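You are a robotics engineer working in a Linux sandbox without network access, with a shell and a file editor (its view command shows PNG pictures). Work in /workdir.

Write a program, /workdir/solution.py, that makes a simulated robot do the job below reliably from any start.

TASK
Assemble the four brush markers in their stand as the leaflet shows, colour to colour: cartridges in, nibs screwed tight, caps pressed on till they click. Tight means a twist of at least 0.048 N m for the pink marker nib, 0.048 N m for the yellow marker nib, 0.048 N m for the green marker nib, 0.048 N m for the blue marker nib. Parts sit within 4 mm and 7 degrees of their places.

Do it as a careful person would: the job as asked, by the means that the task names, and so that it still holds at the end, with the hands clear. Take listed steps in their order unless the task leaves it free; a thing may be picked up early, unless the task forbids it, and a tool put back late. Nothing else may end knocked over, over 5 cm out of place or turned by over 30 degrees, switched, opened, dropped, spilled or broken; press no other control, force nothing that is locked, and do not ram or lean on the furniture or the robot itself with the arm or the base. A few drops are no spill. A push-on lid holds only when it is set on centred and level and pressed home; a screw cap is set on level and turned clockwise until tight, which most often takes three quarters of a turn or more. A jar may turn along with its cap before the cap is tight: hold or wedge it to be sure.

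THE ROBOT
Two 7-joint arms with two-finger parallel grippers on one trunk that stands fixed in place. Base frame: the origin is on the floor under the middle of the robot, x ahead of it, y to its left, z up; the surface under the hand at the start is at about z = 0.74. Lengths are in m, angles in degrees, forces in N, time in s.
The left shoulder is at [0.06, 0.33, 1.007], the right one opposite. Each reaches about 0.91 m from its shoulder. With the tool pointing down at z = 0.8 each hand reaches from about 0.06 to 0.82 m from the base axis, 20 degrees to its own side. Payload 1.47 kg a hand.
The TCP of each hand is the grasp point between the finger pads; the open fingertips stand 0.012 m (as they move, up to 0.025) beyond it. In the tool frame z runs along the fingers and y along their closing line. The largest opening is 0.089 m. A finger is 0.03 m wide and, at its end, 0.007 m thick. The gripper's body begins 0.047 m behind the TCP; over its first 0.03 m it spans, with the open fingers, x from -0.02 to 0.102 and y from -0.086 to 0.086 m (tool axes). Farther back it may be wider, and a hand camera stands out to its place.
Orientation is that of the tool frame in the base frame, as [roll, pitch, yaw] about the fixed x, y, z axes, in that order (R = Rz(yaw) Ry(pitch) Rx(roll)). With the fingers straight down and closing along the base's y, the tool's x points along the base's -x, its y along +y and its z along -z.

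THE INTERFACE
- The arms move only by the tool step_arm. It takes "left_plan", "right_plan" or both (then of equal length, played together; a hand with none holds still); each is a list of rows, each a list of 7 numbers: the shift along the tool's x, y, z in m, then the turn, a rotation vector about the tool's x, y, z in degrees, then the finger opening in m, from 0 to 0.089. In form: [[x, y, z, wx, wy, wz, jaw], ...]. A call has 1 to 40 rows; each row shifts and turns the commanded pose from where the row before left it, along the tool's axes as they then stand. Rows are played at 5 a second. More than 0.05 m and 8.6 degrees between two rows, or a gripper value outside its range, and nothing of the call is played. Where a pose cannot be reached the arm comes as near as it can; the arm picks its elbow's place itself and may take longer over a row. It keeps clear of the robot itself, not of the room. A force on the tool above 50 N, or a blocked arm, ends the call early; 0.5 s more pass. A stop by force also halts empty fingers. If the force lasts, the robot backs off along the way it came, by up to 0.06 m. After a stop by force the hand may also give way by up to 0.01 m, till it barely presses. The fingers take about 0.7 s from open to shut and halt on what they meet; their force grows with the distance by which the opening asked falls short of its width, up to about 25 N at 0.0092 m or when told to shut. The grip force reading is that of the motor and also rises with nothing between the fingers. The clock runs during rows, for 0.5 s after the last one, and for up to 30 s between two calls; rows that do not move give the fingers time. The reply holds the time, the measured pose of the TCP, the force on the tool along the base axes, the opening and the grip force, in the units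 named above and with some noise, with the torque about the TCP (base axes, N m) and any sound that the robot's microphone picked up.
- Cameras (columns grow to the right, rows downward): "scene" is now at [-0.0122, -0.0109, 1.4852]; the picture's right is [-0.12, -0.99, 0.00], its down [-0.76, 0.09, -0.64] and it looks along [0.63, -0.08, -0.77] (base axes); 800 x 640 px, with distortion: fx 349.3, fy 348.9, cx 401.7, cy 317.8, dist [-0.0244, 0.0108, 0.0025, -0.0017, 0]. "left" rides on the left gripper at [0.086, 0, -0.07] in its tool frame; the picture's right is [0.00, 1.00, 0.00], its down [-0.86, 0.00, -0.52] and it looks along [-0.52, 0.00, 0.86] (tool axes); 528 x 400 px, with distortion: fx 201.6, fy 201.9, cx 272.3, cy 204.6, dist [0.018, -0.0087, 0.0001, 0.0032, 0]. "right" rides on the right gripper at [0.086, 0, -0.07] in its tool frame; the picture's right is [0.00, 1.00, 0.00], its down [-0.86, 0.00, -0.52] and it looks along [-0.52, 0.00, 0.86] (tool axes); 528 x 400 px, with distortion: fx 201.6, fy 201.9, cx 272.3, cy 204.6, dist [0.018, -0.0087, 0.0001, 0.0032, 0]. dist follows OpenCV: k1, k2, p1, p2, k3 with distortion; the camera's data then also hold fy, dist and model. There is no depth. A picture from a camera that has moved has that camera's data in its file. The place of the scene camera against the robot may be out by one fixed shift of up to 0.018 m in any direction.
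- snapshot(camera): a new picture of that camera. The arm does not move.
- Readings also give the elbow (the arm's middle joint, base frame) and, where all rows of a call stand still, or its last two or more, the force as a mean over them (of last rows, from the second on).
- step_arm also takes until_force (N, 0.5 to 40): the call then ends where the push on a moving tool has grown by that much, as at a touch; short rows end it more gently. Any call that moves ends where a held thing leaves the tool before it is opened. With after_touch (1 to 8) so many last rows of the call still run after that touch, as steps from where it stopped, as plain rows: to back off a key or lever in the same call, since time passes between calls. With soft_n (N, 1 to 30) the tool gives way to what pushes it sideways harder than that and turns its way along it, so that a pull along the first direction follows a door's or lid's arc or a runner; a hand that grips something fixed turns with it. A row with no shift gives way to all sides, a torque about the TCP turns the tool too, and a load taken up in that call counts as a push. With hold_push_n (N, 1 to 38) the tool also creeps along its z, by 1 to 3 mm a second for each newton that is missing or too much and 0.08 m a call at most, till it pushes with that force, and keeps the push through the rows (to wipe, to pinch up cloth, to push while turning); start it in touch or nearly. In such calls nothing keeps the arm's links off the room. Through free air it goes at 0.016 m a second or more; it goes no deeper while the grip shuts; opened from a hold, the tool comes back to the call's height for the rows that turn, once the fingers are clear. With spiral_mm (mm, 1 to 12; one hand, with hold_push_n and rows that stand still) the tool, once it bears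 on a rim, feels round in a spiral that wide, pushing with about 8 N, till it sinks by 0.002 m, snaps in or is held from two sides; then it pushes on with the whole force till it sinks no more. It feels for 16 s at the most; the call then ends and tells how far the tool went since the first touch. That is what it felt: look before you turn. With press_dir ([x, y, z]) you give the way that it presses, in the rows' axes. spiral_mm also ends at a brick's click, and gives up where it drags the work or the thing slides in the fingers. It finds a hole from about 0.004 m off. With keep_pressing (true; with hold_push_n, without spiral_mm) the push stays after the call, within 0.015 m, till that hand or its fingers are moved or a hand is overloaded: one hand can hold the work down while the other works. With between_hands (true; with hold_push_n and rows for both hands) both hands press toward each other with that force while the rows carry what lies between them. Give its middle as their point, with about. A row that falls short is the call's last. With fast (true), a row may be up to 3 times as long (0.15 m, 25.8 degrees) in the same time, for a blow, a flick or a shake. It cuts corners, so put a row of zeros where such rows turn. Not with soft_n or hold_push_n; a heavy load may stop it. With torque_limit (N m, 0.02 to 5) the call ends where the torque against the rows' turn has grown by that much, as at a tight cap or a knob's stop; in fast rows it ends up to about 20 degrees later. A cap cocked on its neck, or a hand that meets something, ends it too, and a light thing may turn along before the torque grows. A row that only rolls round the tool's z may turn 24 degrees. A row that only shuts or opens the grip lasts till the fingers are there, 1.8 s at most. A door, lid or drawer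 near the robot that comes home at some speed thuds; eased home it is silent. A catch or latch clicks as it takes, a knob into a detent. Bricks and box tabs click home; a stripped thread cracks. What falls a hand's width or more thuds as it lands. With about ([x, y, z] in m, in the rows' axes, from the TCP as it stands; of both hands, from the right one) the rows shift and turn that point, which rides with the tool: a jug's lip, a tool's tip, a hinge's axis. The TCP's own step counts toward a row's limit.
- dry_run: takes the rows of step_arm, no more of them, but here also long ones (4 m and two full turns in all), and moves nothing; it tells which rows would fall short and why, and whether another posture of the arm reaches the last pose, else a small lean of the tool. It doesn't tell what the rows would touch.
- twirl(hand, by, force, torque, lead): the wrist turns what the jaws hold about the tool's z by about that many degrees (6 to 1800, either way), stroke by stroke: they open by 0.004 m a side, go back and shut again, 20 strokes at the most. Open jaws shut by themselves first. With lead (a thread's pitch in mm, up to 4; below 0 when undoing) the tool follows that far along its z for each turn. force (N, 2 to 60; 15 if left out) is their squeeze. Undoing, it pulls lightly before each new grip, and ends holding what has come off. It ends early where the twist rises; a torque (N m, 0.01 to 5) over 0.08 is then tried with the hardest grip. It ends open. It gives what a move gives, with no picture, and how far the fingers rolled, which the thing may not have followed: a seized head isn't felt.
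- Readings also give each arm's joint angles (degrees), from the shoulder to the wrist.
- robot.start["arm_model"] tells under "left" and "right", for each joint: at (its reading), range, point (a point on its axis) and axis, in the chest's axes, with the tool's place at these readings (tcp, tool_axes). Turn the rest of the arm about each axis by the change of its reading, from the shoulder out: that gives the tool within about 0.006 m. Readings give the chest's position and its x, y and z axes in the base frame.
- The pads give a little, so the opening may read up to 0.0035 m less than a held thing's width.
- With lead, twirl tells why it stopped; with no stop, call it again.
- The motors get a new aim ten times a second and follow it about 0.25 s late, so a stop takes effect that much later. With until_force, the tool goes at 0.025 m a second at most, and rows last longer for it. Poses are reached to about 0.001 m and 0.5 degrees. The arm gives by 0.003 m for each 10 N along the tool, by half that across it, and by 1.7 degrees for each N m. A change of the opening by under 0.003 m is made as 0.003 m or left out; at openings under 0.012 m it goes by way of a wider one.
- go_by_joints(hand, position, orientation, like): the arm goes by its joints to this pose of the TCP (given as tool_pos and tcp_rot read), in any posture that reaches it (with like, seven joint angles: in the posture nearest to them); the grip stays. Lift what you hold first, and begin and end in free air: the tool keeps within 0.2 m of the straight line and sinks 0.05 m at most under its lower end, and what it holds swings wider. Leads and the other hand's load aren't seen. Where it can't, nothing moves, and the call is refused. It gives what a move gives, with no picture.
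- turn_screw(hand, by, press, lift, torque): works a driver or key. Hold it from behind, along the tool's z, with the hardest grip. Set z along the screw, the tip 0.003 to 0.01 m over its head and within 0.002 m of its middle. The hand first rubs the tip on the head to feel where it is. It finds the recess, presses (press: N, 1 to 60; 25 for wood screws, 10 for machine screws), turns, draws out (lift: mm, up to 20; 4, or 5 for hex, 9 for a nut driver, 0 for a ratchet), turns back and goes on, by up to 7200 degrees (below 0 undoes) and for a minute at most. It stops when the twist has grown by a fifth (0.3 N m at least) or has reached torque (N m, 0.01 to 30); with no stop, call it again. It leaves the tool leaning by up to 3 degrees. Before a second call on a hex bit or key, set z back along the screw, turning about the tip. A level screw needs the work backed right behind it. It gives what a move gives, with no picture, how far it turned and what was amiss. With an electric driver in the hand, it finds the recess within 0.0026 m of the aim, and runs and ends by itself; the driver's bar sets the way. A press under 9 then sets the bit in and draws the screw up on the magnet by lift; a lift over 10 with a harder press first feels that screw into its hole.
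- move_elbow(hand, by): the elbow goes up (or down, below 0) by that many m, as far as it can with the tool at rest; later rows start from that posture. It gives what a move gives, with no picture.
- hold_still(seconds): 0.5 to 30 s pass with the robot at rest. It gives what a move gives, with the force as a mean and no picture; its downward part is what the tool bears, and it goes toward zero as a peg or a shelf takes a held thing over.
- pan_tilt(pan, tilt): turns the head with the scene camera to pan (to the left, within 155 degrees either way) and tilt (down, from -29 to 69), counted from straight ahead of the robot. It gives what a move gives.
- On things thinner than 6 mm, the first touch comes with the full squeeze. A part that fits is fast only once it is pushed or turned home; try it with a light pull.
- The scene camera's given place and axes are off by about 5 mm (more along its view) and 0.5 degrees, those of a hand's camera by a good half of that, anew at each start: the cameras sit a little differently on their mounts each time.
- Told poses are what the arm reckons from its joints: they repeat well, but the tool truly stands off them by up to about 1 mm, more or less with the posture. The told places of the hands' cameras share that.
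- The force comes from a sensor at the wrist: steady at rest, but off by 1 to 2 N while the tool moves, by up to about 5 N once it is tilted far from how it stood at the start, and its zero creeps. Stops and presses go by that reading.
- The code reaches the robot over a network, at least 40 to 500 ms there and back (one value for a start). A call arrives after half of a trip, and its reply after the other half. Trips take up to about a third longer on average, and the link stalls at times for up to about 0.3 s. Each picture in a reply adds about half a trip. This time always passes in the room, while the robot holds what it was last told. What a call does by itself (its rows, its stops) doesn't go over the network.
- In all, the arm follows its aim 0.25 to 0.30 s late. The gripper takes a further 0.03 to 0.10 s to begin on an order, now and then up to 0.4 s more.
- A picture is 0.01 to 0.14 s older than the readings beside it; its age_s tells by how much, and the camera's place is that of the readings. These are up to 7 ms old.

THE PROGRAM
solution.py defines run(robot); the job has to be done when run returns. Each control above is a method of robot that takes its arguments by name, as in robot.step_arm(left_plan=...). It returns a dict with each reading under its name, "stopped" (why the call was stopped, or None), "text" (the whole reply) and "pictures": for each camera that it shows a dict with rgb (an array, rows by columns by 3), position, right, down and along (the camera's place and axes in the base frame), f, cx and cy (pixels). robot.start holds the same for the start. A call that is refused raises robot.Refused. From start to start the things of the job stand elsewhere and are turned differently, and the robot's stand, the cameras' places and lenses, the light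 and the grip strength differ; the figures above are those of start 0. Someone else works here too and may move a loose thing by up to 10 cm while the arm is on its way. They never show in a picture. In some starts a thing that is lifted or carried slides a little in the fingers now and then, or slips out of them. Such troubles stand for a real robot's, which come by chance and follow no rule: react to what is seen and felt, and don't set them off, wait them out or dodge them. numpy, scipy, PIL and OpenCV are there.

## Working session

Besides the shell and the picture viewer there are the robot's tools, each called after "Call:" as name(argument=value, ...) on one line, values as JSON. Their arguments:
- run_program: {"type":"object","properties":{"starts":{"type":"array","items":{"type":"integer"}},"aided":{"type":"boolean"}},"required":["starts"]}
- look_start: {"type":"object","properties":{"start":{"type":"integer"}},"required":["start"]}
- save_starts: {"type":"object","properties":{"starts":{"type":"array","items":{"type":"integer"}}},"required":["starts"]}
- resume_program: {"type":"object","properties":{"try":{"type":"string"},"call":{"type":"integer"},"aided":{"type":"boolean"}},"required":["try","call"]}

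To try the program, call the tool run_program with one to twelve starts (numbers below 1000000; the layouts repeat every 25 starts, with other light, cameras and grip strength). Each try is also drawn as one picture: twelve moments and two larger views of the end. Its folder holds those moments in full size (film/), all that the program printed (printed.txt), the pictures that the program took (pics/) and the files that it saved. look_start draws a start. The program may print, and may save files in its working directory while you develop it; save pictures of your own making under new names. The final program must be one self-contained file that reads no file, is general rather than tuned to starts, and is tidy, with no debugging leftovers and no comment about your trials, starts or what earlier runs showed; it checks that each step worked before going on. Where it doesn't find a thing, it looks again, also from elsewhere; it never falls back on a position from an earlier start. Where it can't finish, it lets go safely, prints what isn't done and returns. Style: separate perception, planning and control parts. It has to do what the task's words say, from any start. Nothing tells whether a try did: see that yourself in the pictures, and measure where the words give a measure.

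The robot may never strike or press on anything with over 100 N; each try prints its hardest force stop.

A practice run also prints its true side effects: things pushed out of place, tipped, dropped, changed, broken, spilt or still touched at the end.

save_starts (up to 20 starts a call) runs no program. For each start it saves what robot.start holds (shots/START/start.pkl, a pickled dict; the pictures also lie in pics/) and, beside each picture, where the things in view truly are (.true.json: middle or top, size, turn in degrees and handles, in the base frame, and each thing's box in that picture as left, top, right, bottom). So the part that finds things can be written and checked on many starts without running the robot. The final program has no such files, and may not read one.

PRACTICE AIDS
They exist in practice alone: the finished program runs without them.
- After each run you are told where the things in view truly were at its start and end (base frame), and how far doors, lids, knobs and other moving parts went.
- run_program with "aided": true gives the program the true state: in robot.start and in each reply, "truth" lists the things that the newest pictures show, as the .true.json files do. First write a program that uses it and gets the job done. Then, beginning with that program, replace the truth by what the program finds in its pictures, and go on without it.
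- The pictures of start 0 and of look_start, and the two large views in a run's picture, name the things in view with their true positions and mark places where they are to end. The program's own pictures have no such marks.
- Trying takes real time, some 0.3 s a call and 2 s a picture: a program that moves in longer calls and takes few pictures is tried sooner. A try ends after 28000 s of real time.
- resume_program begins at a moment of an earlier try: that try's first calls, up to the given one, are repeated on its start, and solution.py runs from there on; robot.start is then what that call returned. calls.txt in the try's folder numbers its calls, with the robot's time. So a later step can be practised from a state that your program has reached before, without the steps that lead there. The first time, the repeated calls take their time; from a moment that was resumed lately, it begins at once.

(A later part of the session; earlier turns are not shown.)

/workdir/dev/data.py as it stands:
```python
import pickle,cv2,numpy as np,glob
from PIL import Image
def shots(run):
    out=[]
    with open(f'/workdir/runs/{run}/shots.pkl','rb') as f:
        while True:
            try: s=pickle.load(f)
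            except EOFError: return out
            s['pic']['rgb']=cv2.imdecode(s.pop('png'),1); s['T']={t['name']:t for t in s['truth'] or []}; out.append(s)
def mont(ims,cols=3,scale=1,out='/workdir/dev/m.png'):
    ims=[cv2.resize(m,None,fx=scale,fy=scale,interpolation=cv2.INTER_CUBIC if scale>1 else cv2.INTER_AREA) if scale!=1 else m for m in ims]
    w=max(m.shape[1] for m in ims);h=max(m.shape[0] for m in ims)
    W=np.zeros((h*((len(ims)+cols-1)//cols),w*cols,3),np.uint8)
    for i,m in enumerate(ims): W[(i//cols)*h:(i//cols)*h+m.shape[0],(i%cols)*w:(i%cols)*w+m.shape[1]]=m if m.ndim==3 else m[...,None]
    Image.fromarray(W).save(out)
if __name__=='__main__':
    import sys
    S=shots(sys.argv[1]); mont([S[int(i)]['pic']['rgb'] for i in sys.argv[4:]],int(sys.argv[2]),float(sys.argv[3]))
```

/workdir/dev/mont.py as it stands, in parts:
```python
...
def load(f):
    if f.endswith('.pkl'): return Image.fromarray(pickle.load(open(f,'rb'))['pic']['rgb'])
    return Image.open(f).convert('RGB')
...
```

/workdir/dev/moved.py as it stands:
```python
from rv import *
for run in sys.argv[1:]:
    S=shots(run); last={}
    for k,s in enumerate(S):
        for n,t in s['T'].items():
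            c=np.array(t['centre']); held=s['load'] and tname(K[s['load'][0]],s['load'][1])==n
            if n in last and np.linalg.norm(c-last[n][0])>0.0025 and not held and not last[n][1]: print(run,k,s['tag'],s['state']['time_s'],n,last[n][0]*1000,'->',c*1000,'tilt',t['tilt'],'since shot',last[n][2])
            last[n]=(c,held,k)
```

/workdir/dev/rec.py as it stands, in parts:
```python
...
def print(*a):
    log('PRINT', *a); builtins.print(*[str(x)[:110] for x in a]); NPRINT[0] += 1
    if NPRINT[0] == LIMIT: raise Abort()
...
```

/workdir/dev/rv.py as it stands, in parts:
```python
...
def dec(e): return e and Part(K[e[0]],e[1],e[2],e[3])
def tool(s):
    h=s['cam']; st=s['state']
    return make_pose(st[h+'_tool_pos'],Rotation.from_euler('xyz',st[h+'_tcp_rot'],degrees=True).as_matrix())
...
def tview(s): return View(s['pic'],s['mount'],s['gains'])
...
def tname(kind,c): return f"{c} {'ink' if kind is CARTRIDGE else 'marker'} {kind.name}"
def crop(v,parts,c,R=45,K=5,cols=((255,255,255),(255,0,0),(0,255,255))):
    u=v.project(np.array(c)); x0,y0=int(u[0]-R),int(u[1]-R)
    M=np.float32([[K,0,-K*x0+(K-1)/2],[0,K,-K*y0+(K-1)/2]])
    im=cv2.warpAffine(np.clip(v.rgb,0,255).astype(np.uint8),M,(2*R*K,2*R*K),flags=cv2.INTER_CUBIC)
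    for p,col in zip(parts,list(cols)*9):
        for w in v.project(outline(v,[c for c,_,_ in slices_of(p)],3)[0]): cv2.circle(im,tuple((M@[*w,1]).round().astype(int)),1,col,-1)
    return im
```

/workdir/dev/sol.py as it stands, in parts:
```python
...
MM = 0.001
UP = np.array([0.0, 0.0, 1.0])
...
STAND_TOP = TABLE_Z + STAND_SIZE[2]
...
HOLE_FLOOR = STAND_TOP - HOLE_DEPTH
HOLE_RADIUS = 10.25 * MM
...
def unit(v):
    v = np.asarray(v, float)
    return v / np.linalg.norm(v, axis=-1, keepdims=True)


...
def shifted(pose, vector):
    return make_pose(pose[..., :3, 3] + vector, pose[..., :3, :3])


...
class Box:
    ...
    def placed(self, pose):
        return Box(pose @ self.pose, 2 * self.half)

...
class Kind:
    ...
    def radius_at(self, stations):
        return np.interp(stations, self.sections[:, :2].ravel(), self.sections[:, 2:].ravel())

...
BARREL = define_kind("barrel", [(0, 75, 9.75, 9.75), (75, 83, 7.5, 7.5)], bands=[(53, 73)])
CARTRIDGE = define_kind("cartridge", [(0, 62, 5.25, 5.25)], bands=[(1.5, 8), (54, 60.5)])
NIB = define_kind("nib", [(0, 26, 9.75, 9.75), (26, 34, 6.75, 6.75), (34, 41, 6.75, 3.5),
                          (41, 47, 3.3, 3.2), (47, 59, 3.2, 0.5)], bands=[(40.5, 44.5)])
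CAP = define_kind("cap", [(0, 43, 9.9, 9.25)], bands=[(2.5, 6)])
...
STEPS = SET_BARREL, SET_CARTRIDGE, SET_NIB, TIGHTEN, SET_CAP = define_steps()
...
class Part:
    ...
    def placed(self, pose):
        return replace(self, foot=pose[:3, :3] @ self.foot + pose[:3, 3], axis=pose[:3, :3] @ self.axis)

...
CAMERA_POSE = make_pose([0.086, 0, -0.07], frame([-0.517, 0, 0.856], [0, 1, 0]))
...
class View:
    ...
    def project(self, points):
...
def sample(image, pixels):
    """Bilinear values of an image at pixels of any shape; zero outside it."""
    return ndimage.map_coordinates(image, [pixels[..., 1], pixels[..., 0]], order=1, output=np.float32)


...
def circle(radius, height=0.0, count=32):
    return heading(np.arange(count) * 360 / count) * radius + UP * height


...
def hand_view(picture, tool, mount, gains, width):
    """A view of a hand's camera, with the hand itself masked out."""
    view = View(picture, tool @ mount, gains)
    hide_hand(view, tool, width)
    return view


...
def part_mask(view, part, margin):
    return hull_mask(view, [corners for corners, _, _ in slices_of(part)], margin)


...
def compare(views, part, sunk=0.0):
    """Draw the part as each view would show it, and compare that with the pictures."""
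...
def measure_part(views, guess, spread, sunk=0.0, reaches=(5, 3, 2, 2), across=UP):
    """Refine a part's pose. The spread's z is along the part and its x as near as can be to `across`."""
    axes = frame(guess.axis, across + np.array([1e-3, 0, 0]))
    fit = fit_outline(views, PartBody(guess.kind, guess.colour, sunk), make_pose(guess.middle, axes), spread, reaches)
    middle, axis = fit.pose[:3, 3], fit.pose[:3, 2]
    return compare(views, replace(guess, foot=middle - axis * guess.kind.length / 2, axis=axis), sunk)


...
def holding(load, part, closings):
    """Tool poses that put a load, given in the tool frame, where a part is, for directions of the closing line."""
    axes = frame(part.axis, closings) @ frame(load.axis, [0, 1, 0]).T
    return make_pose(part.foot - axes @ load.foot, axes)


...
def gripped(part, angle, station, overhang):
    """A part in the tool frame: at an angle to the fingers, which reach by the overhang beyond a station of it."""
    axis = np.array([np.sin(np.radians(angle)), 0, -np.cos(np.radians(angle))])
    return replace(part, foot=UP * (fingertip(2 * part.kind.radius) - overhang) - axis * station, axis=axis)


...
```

View /workdir/dev/m.png

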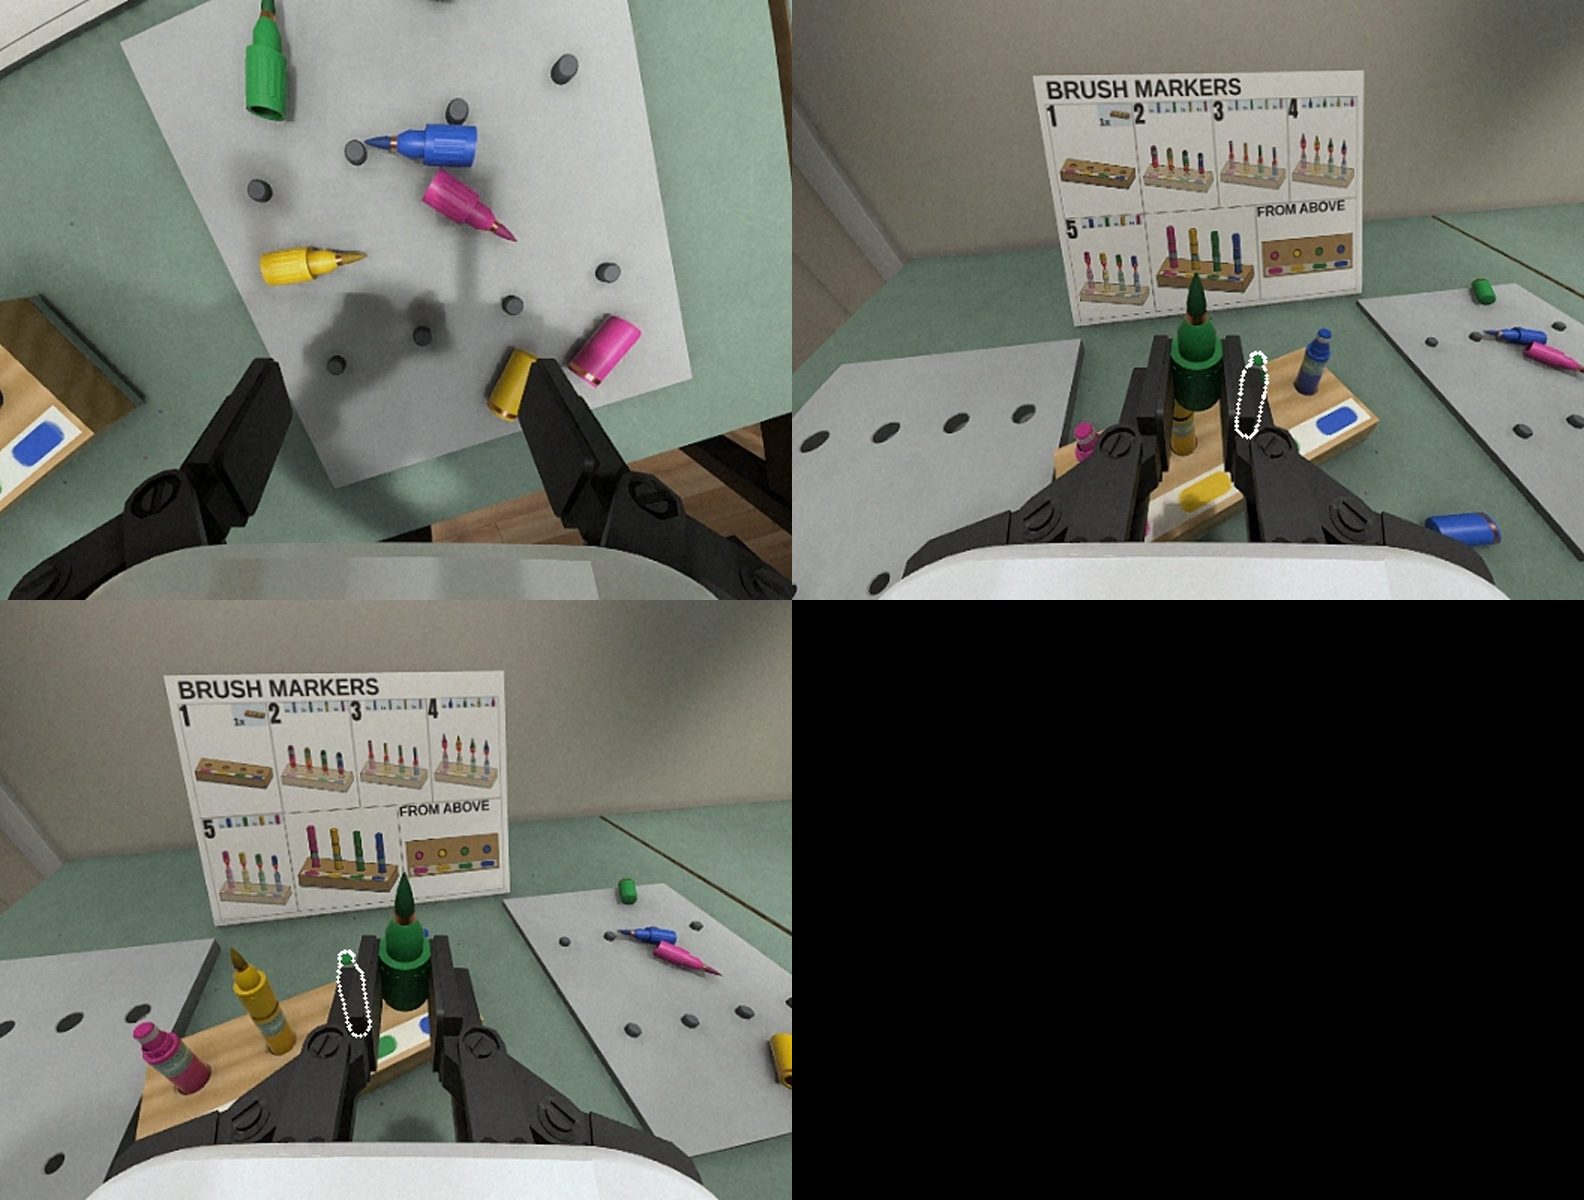

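```bash
cd /workdir && python3 - <<'E'
import re,glob,numpy as np
for f in sorted(glob.glob('runs/01[5-7]_*/log.txt')):
    E=[]
    for l in open(f):
        m=re.match(r'= load err\(tool\) \[(.*?)\] tilt (\S+) true (\S+)',l)
        if m: E.append(list(map(float,m[1].split()))+[float(m[2])-float(m[3]) if m[3]!='None' else 0])
    if E:
        E=np.array(E); print(f,len(E),E.mean(0).round(2),E.std(0).round(2),np.abs(E).max(0))
E
grep -v '^  #' runs/017_start22/log.txt | grep -B12 -A12 'no longer' | cut -c1-200; grep -v '^  #' runs/017_start16/log.txt | grep -B6 -A8 'shot 99' | cut -c1-200
```

```text
runs/016_start3/log.txt 24 [ 1.   -0.1   0.53  0.  ] [0.66 0.35 0.44 0.  ] [2.  0.8 1.4 0. ]
runs/016_start5/log.txt 28 [ 0.54  0.07  0.49 -0.11] [0.59 0.37 0.36 0.31] [2.  0.8 1.1 1. ]
runs/016_start7/log.txt 42 [ 0.23 -0.03  0.2  -0.07] [0.62 0.36 0.3  0.26] [1.4 0.8 0.8 1. ]
runs/016_start9/log.txt 24 [ 0.56  0.01  0.45 -0.12] [0.4  0.3  0.38 0.44] [1.3 0.6 1.2 1. ]
runs/017_start13/log.txt 41 [ 0.07 -0.4  -0.03 -0.37] [0.6  0.35 0.8  1.01] [1.5 1.  2.1 5. ]
runs/017_start14/log.txt 41 [ 0.48  0.43  0.38 -0.24] [0.94 0.38 0.41 0.48] [2.  1.  1.1 2. ]
runs/017_start16/log.txt 48 [-0.18 -0.12  0.1  -0.31] [0.84 0.38 0.44 0.55] [1.7 1.5 1.  2. ]
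runs/017_start18/log.txt 43 [ 0.05  0.22  0.1  -0.37] [0.73 0.53 0.42 0.75] [2.  1.1 1.2 3. ]
runs/017_start19/log.txt 41 [ 0.71  0.21  0.11 -0.37] [0.78 0.34 0.84 1.2 ] [2.3 0.9 2.3 7. ]
runs/017_start22/log.txt 50 [-0.48 -0.21  0.47 -0.64] [0.82 0.46 1.19 1.4 ] [3.2 0.9 4.1 5. ]
> look_for  nib yellow [557.  140.7 790.5]  0
   shot 90 left look_for
   shot 91 left look_for
= note_parts [] 0.3s
> look_for  nib yellow [ 458.5 -259.4  761.5]  0
   shot 92 right look_for
   shot 93 right look_for
= note_parts [<yellow nib [ 448.8 -263.2  759. ] tilt 89.6 az -156 err [-0.2 -0.2 -0. ]>] 3.1s
= fetching <reach cost 3.0 tilt 16 xaz -156 jaw 34 q [  27   21  -30  128 -137  -25  -61] th 74 contact 25 foot [-15.   0.  24.]> 0.8s
> pick  right <yellow nib [ 448.8 -263.2  759. ] tilt 89.6 az -156 err [-0.2 -0.2 -0. ]>
   shot 94 right pick
= measure_again None 0.0s
PRINT Setback at 'nib set on', yellow: the yellow nib is no longer where it was.
> withdraw 
> survey 
   shot 95 scene survey
> inspect 
   shot 96 left inspect
   shot 97 left inspect
= measure_stand <stand [544.01 152.49 778.  ] -43.4 [0.543, 0.152, 0.759]> 0.0s
= steps_seen 3 0.1s
= steps_seen 2 0.1s
= steps_seen 2 0.1s
= steps_seen 2 0.1s
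> add_part  nib set on green
> look_for  nib blue [ 518.8 -516.8  761.5]  0
   shot 97 right look_for
   shot 98 right look_for
= note_parts [<pink cap [ 542.3 -434.   759.1] tilt 89.5 az -155 err [-0.7  0.   0.1]>, <green cap [ 480.3 -511.6  759. ] tilt 89.8 az -60 err [-1.7  1.4 -0. ]>, <blue nib [ 540.2 -523.   759.1] tilt 
= fetching <reach cost 3.1 tilt 7 xaz 22 jaw 29 q [-63  38  47 111 -40  55 -16] th 82 contact 20 foot [-20.   0.  22.]> 1.3s
> pick  right <blue nib [ 540.2 -523.   759.1] tilt 89.3 az 22 err [-0.8  0.   0.1]>
   shot 99 right pick
= measure_again None 0.0s
PRINT Setback at 'nib set on', blue: the blue nib is no longer where it was.
> withdraw 
> survey 
   shot 100 scene survey
> inspect 
   shot 101 right inspect
   shot 102 right inspect
```

```bash
cd /workdir && grep -v '^  #' runs/017_start22/log.txt | grep -E 'load err|> pick|take_aim  |PRINT|fetching' | tail -42 | cut -c1-150; python3 dev/moved.py 017_start22 | tail -8 | cut -c1-150
```

```text
PRINT Looking again, as the place for the blue cartridge is not as expected.
> take_aim  left cartridge in
= load err(tool) [-1.5 -0.4  4. ] tilt 0 true 0
= load err(tool) [-1.  -0.5  3.6] tilt 0 true 0
= fetching <reach cost 2.7 tilt 15 xaz 158 jaw 34 q [ -10   42   27   97  -44   38 -116] th 74 contact 26 foot [-12.   0.  22.]> 0.7s
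> pick  right <pink nib [ 671.7 -199.7  759.3] tilt 89.0 az 158 err [0.7 0.3 0.3]>
= load err(tool) [-3.2  0.3 -0.4] tilt 89 true 94
= load err(tool) [-3.2 -0.1 -0.2] tilt 89 true 94
> take_aim  right nib set on
= load err(tool) [-0.7  0.6  0.4] tilt 0 true 5
= load err(tool) [-1.1  0.4 -0.1] tilt 0 true 5
= fetching <reach cost 3.0 tilt 16 xaz -156 jaw 34 q [  27   21  -30  128 -137  -25  -61] th 74 contact 25 foot [-15.   0.  24.]> 0.8s
> pick  right <yellow nib [ 448.8 -263.2  759. ] tilt 89.6 az -156 err [-0.2 -0.2 -0. ]>
PRINT Setback at 'nib set on', yellow: the yellow nib is no longer where it was.
= fetching <reach cost 2.9 tilt 15 xaz 8 jaw 34 q [ 10  13 -14 135   0  47 -12] th 74 contact 26 foot [-12.   0.  22.]> 0.8s
> pick  right <green nib [ 445.4 -367.4  759.3] tilt 89.0 az 8 err [0.4 0.6 0.3]>
= load err(tool) [-0.6 -0.1 -0.1] tilt 89 true 91
= load err(tool) [-1.2  0.  -0.1] tilt 89 true 91
> take_aim  right nib set on
= load err(tool) [-0.5  0.3 -0.4] tilt 0 true 2
= load err(tool) [-0.6  0.4  0.7] tilt 0 true 1
= fetching <reach cost 3.0 tilt 8 xaz -36 jaw 34 q [-47  37  50 116 -30  50  57] th 82 contact 26 foot [-12.   0.  21.]> 1.3s
> pick  right <blue nib [ 563.8 -324.   758.9] tilt 89.7 az -36 err [ 0.8 -0.  -0.1]>
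= load err(tool) [-1.1  0.   0.3] tilt 90 true 90
= load err(tool) [-0.9 -0.  -0.4] tilt 90 true 90
> take_aim  right nib set on
= load err(tool) [-0.9  0.4  0.8] tilt 0 true 0
PRINT Looking again, as the place for the blue nib is not as expected.
> take_aim  right nib set on
= load err(tool) [-0.2  0.9 -0.1] tilt 0 true 1
= load err(tool) [-0.1  0.5 -0.3] tilt 0 true 0
= fetching <reach cost 7.0 tilt 15 xaz -159 jaw 29 q [ 48  27 -44 124  46  49 131] th 88 contact 26 foot [-12.   0.  22.]> 0.7s
> pick  right <yellow nib [ 500.5 -240.9  759.2] tilt 89.2 az -158 err [0.5 0.1 0.2]>
= load err(tool) [-0.7 -0.2 -0.1] tilt 89 true 90
= load err(tool) [-0.9  0.6  0.2] tilt 89 true 90
> take_aim  right nib set on
= load err(tool) [ 0.  -0.4  0.6] tilt 0 true 1
PRINT Looking again, as the place for the yellow nib is not as expected.
> take_aim  right nib set on
= load err(tool) [ 0.3  0.6 -0.1] tilt 0 true 1
PRINT Setback at 'nib set on', yellow: the place for the yellow nib is not as expected.
PRINT Not done: pink: nib screwed tight; pink: cap pressed on; yellow: nib set on; yellow: nib screwed tight; yellow: cap pressed on; green: nib screw
017_start22 63 look_for 480.2 pink ink cartridge [557. 131. 819.] -> [478. 224. 819.] tilt 0 since shot 62
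017_start22 63 look_for 480.2 yellow marker barrel [557.  67. 793.] -> [525. 180. 793.] tilt 0 since shot 62
017_start22 63 look_for 480.2 yellow ink cartridge [557.  67. 819.] -> [525. 180. 819.] tilt 0 since shot 62
017_start22 63 look_for 480.2 green marker barrel [557.   3. 793.] -> [572. 136. 793.] tilt 0 since shot 62
017_start22 63 look_for 480.2 blue marker barrel [557. -60. 793.] -> [618.  92. 793.] tilt 0 since shot 62
017_start22 63 look_for 480.2 blue ink cartridge [493. 445. 775.] -> [493. 501. 775.] tilt 0 since shot 62
017_start22 83 pick 615.7 green marker cap [ 519. -191.  759.] -> [ 517. -189.  759.] tilt 90 since shot 82
017_start22 94 pick 696.3 yellow marker nib [ 449. -263.  759.] -> [ 501. -241.  759.] tilt 90 since shot 93
```

```bash
cd /workdir && grep -v '^  #' runs/017_start22/log.txt | grep -E 'load err|> pick|take_aim  |PRINT' | sed -n '1,52p' | cut -c1-120 | awk '{printf "%s%s", ($1=="="? " | "$4" "$5" "$6" "$7 : ($2=="pick"? "\n"$4" "$5 : "")), ""}'; echo; for s in 13 19; do grep -v '^  #' runs/017_start$s/log.txt | grep -E 'load err|> pick|take_aim  |PRINT' | cut -c1-120 | awk '{printf "%s%s", ($1=="="? " | "$4" "$5" "$6" "$7 : ($2=="pick"? "\n"$4" "$5 : "")), ""}' | tail -4; echo; done
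```

```text
<pink barrel | [-0.5 -0.9 -0.4] tilt | [-0.4 -0.2 0.1] tilt | [-0.5 -0.1 0. ] | [ 0. -0.6 0.8]
<yellow barrel | [-0.6 -0.2 0.6] tilt | [ 0.4 -0.4 0.5] | [-0.5 -0.3 -0.2] tilt | [-0.6 -0.8 -0.2] tilt
<green barrel | [-0.9 0.4 -0.5] tilt | [-0.3 0.1 0.6] tilt | [-0.7 0. 0.3] tilt | [-0.6 -0.5 -0. ]
<blue barrel | [ 0.2 -0.5 -0.3] | [-0. -0.6 0.3] tilt | [ 1. -0.5 -0. | [ 0.4 -0.8 0.6]
<pink cartridge | [ 0.8 -0.8 0.3] | [ 0.5 -0.6 -0. | [ 0.6 -0.8 0.2] | [ 0.7 -0.4 0.9]
<yellow cartridge | [-0.1 -0.7 0.2] tilt | [-0.5 -0.5 0.4] tilt | [-0.2 -0.6 -0. ] | [-0. 0. -0.3] tilt
<green cartridge | [ 0. -0.8 0.2] | [ 0.2 -0.4 -0.4] | [-0. 0.1 -0. ] | [ 0. -0.7 -0.2]
<blue cartridge | [-1.3 -0.2 3.8] tilt | [-1.3 -0.7 4.1] tilt | [-1.6 -0.7 3.9] tilt | [-1.5 -0.4 4. ] | [-1. -0.5 3.6] tilt
<pink nib
<green cartridge | [-0. -0.8 0.2] tilt | [ 0.5 -1. 0.4] | [ 0. -0.7 0.1] | [ 0.5 -0.5 0.4]
<blue cartridge | [ 1. -0.2 0.4] | [ 1.5 -0.5 0.8] | [1. 0.1 0.3] tilt | [ 0.9 -0.2 0.4]
<pink nib | [0.3 0.2 0.2] tilt | [-0.4 0.2 0.5] tilt | [ 0.1 -0.4 -0.3] | [-0.6 -0.4 0.6] tilt | [-0.5 0.6 -1.1] tilt
<pink barrel | [ 0.3 -0.3 -1.4] | [ 0.7 -0.3 -1.6] | [ 0.3 -0.3 -1.2] | [ 0.1 -0.3 -1.4]
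<green cartridge | [1.3 0.2 0.4] tilt | [1.3 0.1 1.1] tilt | [1.1 0.4 0.8] tilt | [1.9 0.2 0.4] tilt
<blue cartridge | [1.1 0. 0.4] tilt | [1.3 0.5 0.5] tilt | [ 1.8 -0.1 1.1] | [1.4 0.3 0.3] tilt
<pink nib | [-0.7 0.6 0.1] tilt | [-0.7 0.7 -0.2] tilt | [-0.7 -0.2 -0.4] tilt | [-0.6 -0.6 -0.4] tilt | [-0.9 -0.3 -2.3] tilt
<pink barrel | [ 0.8 0.1 -1.8] | [ 1.2 0. -1.8] | [ 0.3 0. -2.1] | [ 0.1 0.7 -1.5]
```

```bash
cd /workdir && cat > dev/ld.py <<'E'
import sys; sys.path.insert(0,'/workdir/dev')
from rv import *
import glob
kinds=sys.argv[1].split(','); runs=sys.argv[2:]
ims=[]
for run in runs:
    for k,s in enumerate(shots(run)):
        if s['load'] and s['load'][0] in kinds and s['cam']!='scene' and s['tag'] in('pick','take_aim'):
            L=dec(s['load']); t=s['T'].get(tname(L.kind,L.colour))
            if not t: continue
            T=tool(s); v=tview(s)
            sg=measure_part([v],L,[1,1.5,3,0.4,0.5,1] if 0 else [1,2,3,1,4,1],reaches=(5,3,2,2),across=np.array([0,1.,0]))
            e0=(L.placed(T).middle-t['centre'])@T[:3,:3]/MM; e1=(sg.part.placed(T).middle-t['centre'])@T[:3,:3]/MM
            print(run[-7:],k,s['tag'][:4],L.colour[:2],'q0 %.2f q %.2f'%(compare([v],L).quality,sg.quality),e0.round(1),e1.round(1),'tilt %.0f %.0f true %s'%(L.placed(T).tilt,sg.part.placed(T).tilt,t.get('tilt')))
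            ims.append(crop(v,[L,sg.part],L.middle,60,3))
mont(ims[:24],6)
E
python3 dev/ld.py nib 017_start22 017_start16 | cut -c1-130
```

```text
start22 83 pick pi q0 0.69 q 0.84 [-3.2  0.3 -0.4] [-1.   0.2 -0.8] tilt 89 89 true 94
start22 84 pick pi q0 0.82 q 0.88 [-3.2 -0.1 -0.2] [-1.1 -0.4 -0.8] tilt 89 89 true 94
start22 85 take pi q0 0.82 q 0.93 [-1.3  0.1  0. ] [ 0.9  0.1 -0.9] tilt 0 1 true 5
start22 86 take pi q0 0.85 q 0.94 [-0.7  0.6  0.4] [ 1.2  0.6 -0.1] tilt 0 0 true 5
start22 87 take pi q0 0.77 q 0.85 [-1.1  0.4 -0.1] [ 0.7  0.3 -0.7] tilt 0 1 true 5
start22 103 pick gr q0 0.97 q 0.98 [-0.6 -0.1 -0.1] [ 0.8 -0.3 -1.4] tilt 89 90 true 91
start22 104 pick gr q0 0.92 q 0.95 [-1.2  0.  -0.1] [-0.2 -0.1 -1.4] tilt 89 90 true 91
start22 105 take gr q0 0.97 q 0.99 [-0.2  0.3  0.5] [0.6 0.3 0.5] tilt 0 0 true 2
start22 106 take gr q0 0.95 q 0.98 [-0.5  0.3 -0.4] [ 0.4  0.2 -0. ] tilt 0 0 true 2
start22 107 take gr q0 0.90 q 0.92 [-0.6  0.4  0.7] [0.2 0.4 0.8] tilt 0 1 true 1
start22 111 pick bl q0 0.91 q 0.93 [-1.1  0.   0.3] [-0.2 -0.2 -0.1] tilt 90 90 true 90
start22 112 pick bl q0 0.92 q 0.92 [-0.9 -0.  -0.4] [-1.6 -0.1  0.3] tilt 90 89 true 90
start22 113 take bl q0 0.96 q 0.99 [-0.6 -0.2  1. ] [ 0.7 -0.3  0.5] tilt 0 0 true 0
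start22 114 take bl q0 0.96 q 0.99 [-0.9  0.4  0.8] [0.  0.2 0.8] tilt 0 0 true 0
start22 118 take bl q0 0.95 q 0.98 [0.1 0.3 0.3] [0.9 0.3 0.4] tilt 0 0 true 0
start22 119 take bl q0 0.95 q 0.98 [-0.2  0.9 -0.1] [ 0.7  0.8 -0.3] tilt 0 0 true 1
start22 120 take bl q0 0.93 q 0.95 [-0.1  0.5 -0.3] [ 0.9  0.6 -0.6] tilt 0 0 true 0
start22 124 pick ye q0 0.90 q 0.90 [-0.7 -0.2 -0.1] [-0.7 -0.   0.1] tilt 89 90 true 90
start22 125 pick ye q0 0.86 q 0.86 [-0.9  0.6  0.2] [-0.8  0.5  0.3] tilt 89 89 true 90
start22 126 take ye q0 1.00 q 0.99 [ 0.3 -0.3  0.4] [ 0.8 -0.3  0.1] tilt 0 1 true 1
start22 127 take ye q0 0.96 q 0.97 [ 0.  -0.4  0.6] [ 0.5 -0.3  0.1] tilt 0 1 true 1
start22 131 take ye q0 0.98 q 0.98 [0.7 0.5 0.6] [0.8 0.6 0.5] tilt 0 1 true 1
start22 132 take ye q0 0.98 q 0.98 [ 0.3  0.6 -0.1] [ 0.7  0.6 -0.6] tilt 0 1 true 1
start16 76 pick pi q0 0.66 q 0.69 [-1.5 -0.2  0.5] [-0.6 -0.3 -0.2] tilt 90 90 true 90
start16 77 pick pi q0 0.73 q 0.74 [-1.3  0.2  0.3] [-1.1  0.2  0.1] tilt 90 90 true 90
start16 78 take pi q0 0.77 q 0.78 [-1.5  0.2  0.3] [-1.2  0.1  0.4] tilt 0 1 true 1
start16 79 take pi q0 0.83 q 0.84 [-1.4  0.  -0.1] [-0.6 -0.1 -0.5] tilt 0 1 true 1
start16 80 take pi q0 0.63 q 0.68 [-1.5 -0.2 -0.1] [-1.2 -0.2  0.5] tilt 0 0 true 0
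start16 84 pick ye q0 0.87 q 0.87 [-0.3 -0.2 -0.3] [-0.1 -0.2 -0.5] tilt 89 89 true 90
start16 85 pick ye q0 0.90 q 0.89 [ 0.1 -0.6 -0.3] [ 0.8 -0.7 -0.7] tilt 89 90 true 90
start16 86 take ye q0 0.98 q 0.98 [-0.2 -0.6  0.3] [ 0.7 -0.6 -0.4] tilt 0 1 true 1
start16 87 take ye q0 1.00 q 0.99 [-0.6 -0.1  0.1] [ 0.4 -0.2 -0.5] tilt 0 1 true 1
start16 88 take ye q0 0.96 q 0.95 [-0.3 -0.5  0.1] [ 0.6 -0.6 -0.5] tilt 0 0 true 1
start16 92 pick gr q0 0.91 q 0.93 [ 0.   0.1 -0.3] [ 0.9  0.  -0.8] tilt 89 89 true 90
start16 93 pick gr q0 0.96 q 0.97 [-0.7 -0.1 -0.8] [ 0.3 -0.2 -1.3] tilt 89 89 true 90
start16 94 take gr q0 0.97 q 0.99 [-0.4 -0.  -0.4] [ 0.5 -0.1 -0.6] tilt 0 0 true 1
start16 95 take gr q0 0.98 q 0.99 [-1.  -0.2 -0.3] [ 0.2 -0.2 -0.6] tilt 0 1 true 1
start16 96 take gr q0 0.95 q 0.98 [-0.5  0.1 -0.4] [ 0.5 -0.  -0.6] tilt 0 1 true 1
start16 106 pick bl q0 0.93 q 0.98 [-1.6  1.5  0.1] [ 0.1  1.3 -0.7] tilt 89 90 true 91
start16 107 pick bl q0 0.98 q 0.99 [-1.6  0.4 -0.6] [-0.8  0.3 -1. ] tilt 89 90 true 91
start16 108 take bl q0 0.92 q 0.94 [-1.6  0.2  0.5] [ 0.4  0.  -0.4] tilt 0 1 true 1
start16 109 take bl q0 0.96 q 0.99 [-1.3 -0.2 -0. ] [ 0.8 -0.4 -1.3] tilt 0 1 true 1
start16 110 take bl q0 0.94 q 0.96 [-1.5  0.5 -0.4] [ 0.4  0.3 -1.5] tilt 0 1 true 1
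```

View /workdir/dev/m.png

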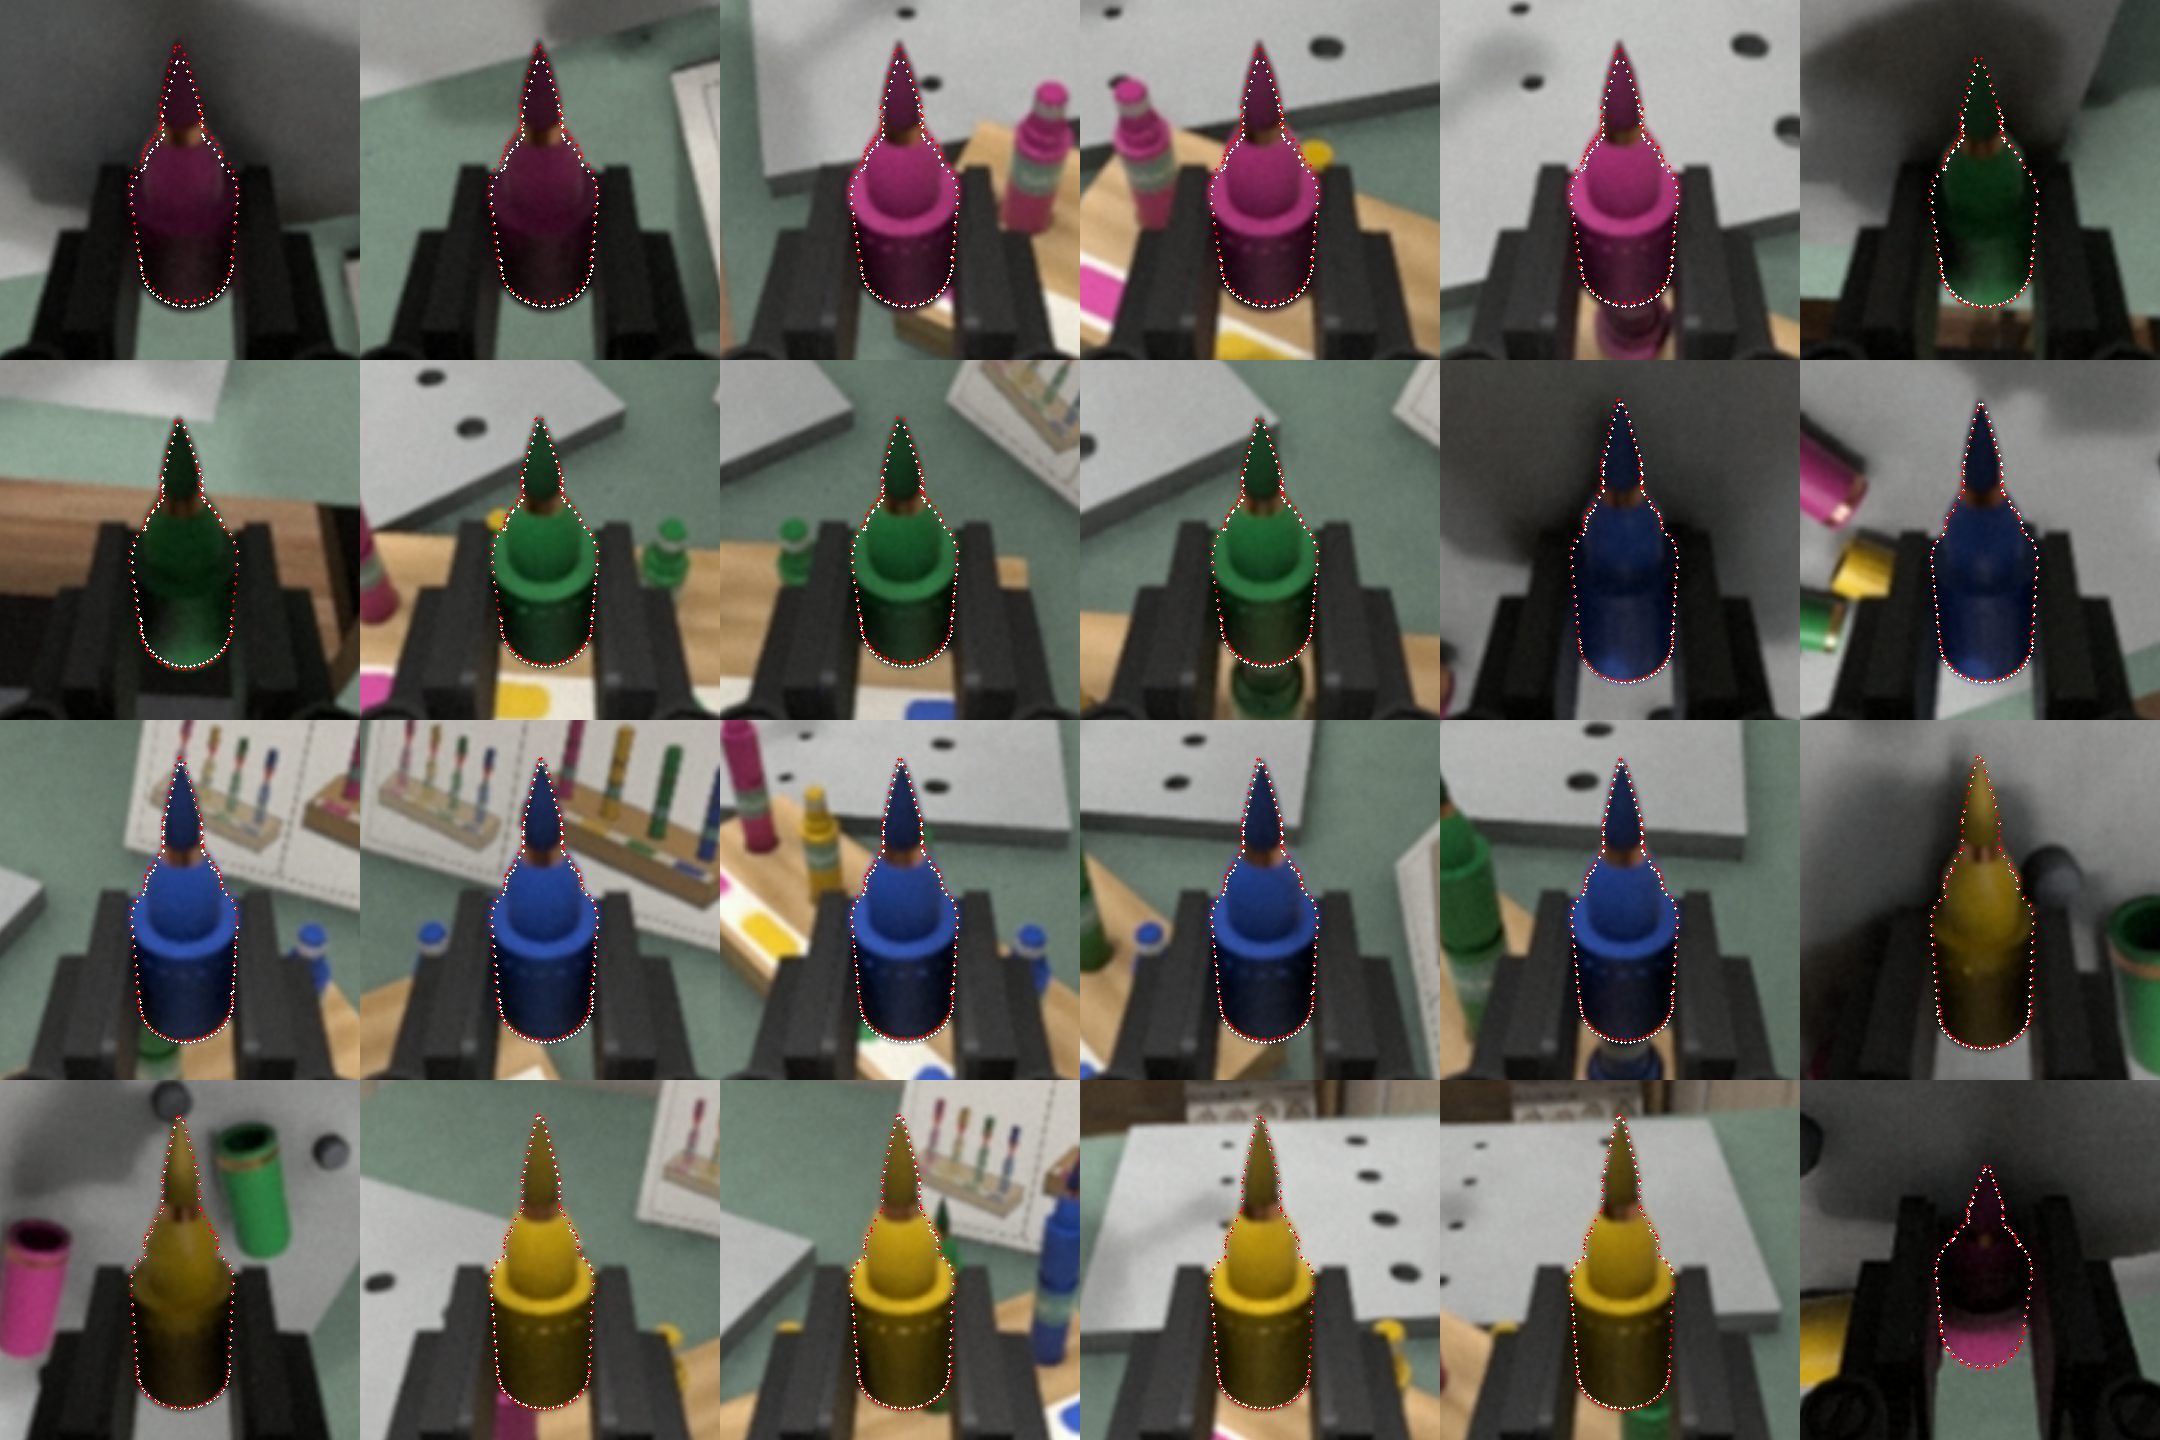

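```bash
cd /workdir && cat > dev/vis.py <<'E'
import sys; sys.path.insert(0,'/workdir/dev')
from rv import *
S=shots('017_start14'); pic=S[103]['pic']
def vis(step,kind,angle,station,over,tallest,side,back):
    part=Part(kind,'pink',np.zeros(3),UP); load=gripped(part,angle,station*MM,over*MM)
    foot=np.array([0.55,0,HOLE_FLOOR+max(step.mouth,tallest*MM)+22*MM])
    pose=holding(load,replace(part,foot=foot),np.array([0,-1.,0]))
    across=unit(pose[:3,1]*[1,1,0]); pose=shifted(pose,side*MM*across+back*MM*np.cross(across,UP))
    v=hand_view(pic,pose,CAMERA_POSE,1.0,2*kind.radius); v.clear[part_mask(v,load.placed(pose),3)]=0
    if step is SET_BARREL: pts=circle(HOLE_RADIUS,STAND_TOP)+[0.55,0,0]
    else:
        sh=STEPS[STEPS.index(step)-1].shape; st=np.linspace(30*MM,sh.length,14)
        pts=np.vstack([circle(r,HOLE_FLOOR+s,8) for s,r in zip(st,sh.radius_at(st))])+[0.55,0,0]
    return sample(v.clear,v.project(pts)).mean(), np.linalg.norm(pts.mean(0)-v.origin)
for name,a in dict(barrel10=(SET_BARREL,BARREL,10,60,9,83),barrel82lo=(SET_BARREL,BARREL,82,48,5,145),barrel82=(SET_BARREL,BARREL,82,64,5,83),cart10=(SET_CARTRIDGE,CARTRIDGE,10,44,9,98),cart82=(SET_CARTRIDGE,CARTRIDGE,82,48,3,98),nib10=(SET_NIB,NIB,10,8,9,141),nib50=(SET_NIB,NIB,50,12,5,141),nib82a=(SET_NIB,NIB,82,12,5,98),nib82=(SET_NIB,NIB,82,12,5,141),cap82=(SET_CAP,CAP,82,20,5,145),cap10=(SET_CAP,CAP,10,20,9,145)).items():
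    print(name.ljust(11),' | '.join(' '.join('%3d'%(100*vis(*a,side,back)[0]) for back in (0,30,60,90,120)) for side in (45,60,75,90)),'d %.2f'%vis(*a,60,60)[1])
E
python3 dev/vis.py
```

```text
barrel10    100 100 100 100 100 | 100 100 100 100 100 | 100 100 100 100 100 | 100 100 100 100 100 d 0.25
barrel82lo    0   0   0   0   0 |   0   0   0   0   3 |   0   0   0  18  63 |   0   0   0  25 100 d 0.32
barrel82      0   0   0   0   7 |   0   0   7  51  61 |   0   0  13 100 100 |   0   0  13 100 100 d 0.28
cart10      100 100 100 100 100 | 100 100 100 100 100 | 100 100 100 100 100 | 100 100 100 100 100 d 0.22
cart82        0   6  61  79  89 |   0   6  81 100 100 |   0  13  81 100 100 |   0  45  85 100 100 d 0.26
nib10       100 100 100 100 100 | 100 100 100 100 100 | 100 100 100 100 100 | 100 100 100 100 100 d 0.21
nib50        45  75 100 100 100 |  93 100 100 100 100 | 100 100 100 100 100 | 100 100 100 100 100 d 0.25
nib82a        2  51  73  81  94 |   3  64  99 100 100 |  29  64 100 100 100 |  43  81 100 100 100 d 0.22
nib82         0   4  24  37  53 |   0   7  64  82  93 |   0   7  71 100 100 |   0  21  71 100 100 d 0.26
cap82         0  25  38  44  57 |   0  29  65  80  88 |   7  29  70 100 100 |  12  38  70 100 100 d 0.25
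cap10       100 100 100 100 100 | 100 100 100 100 100 | 100 100 100 100 100 | 100 100 100 100 100 d 0.21
```

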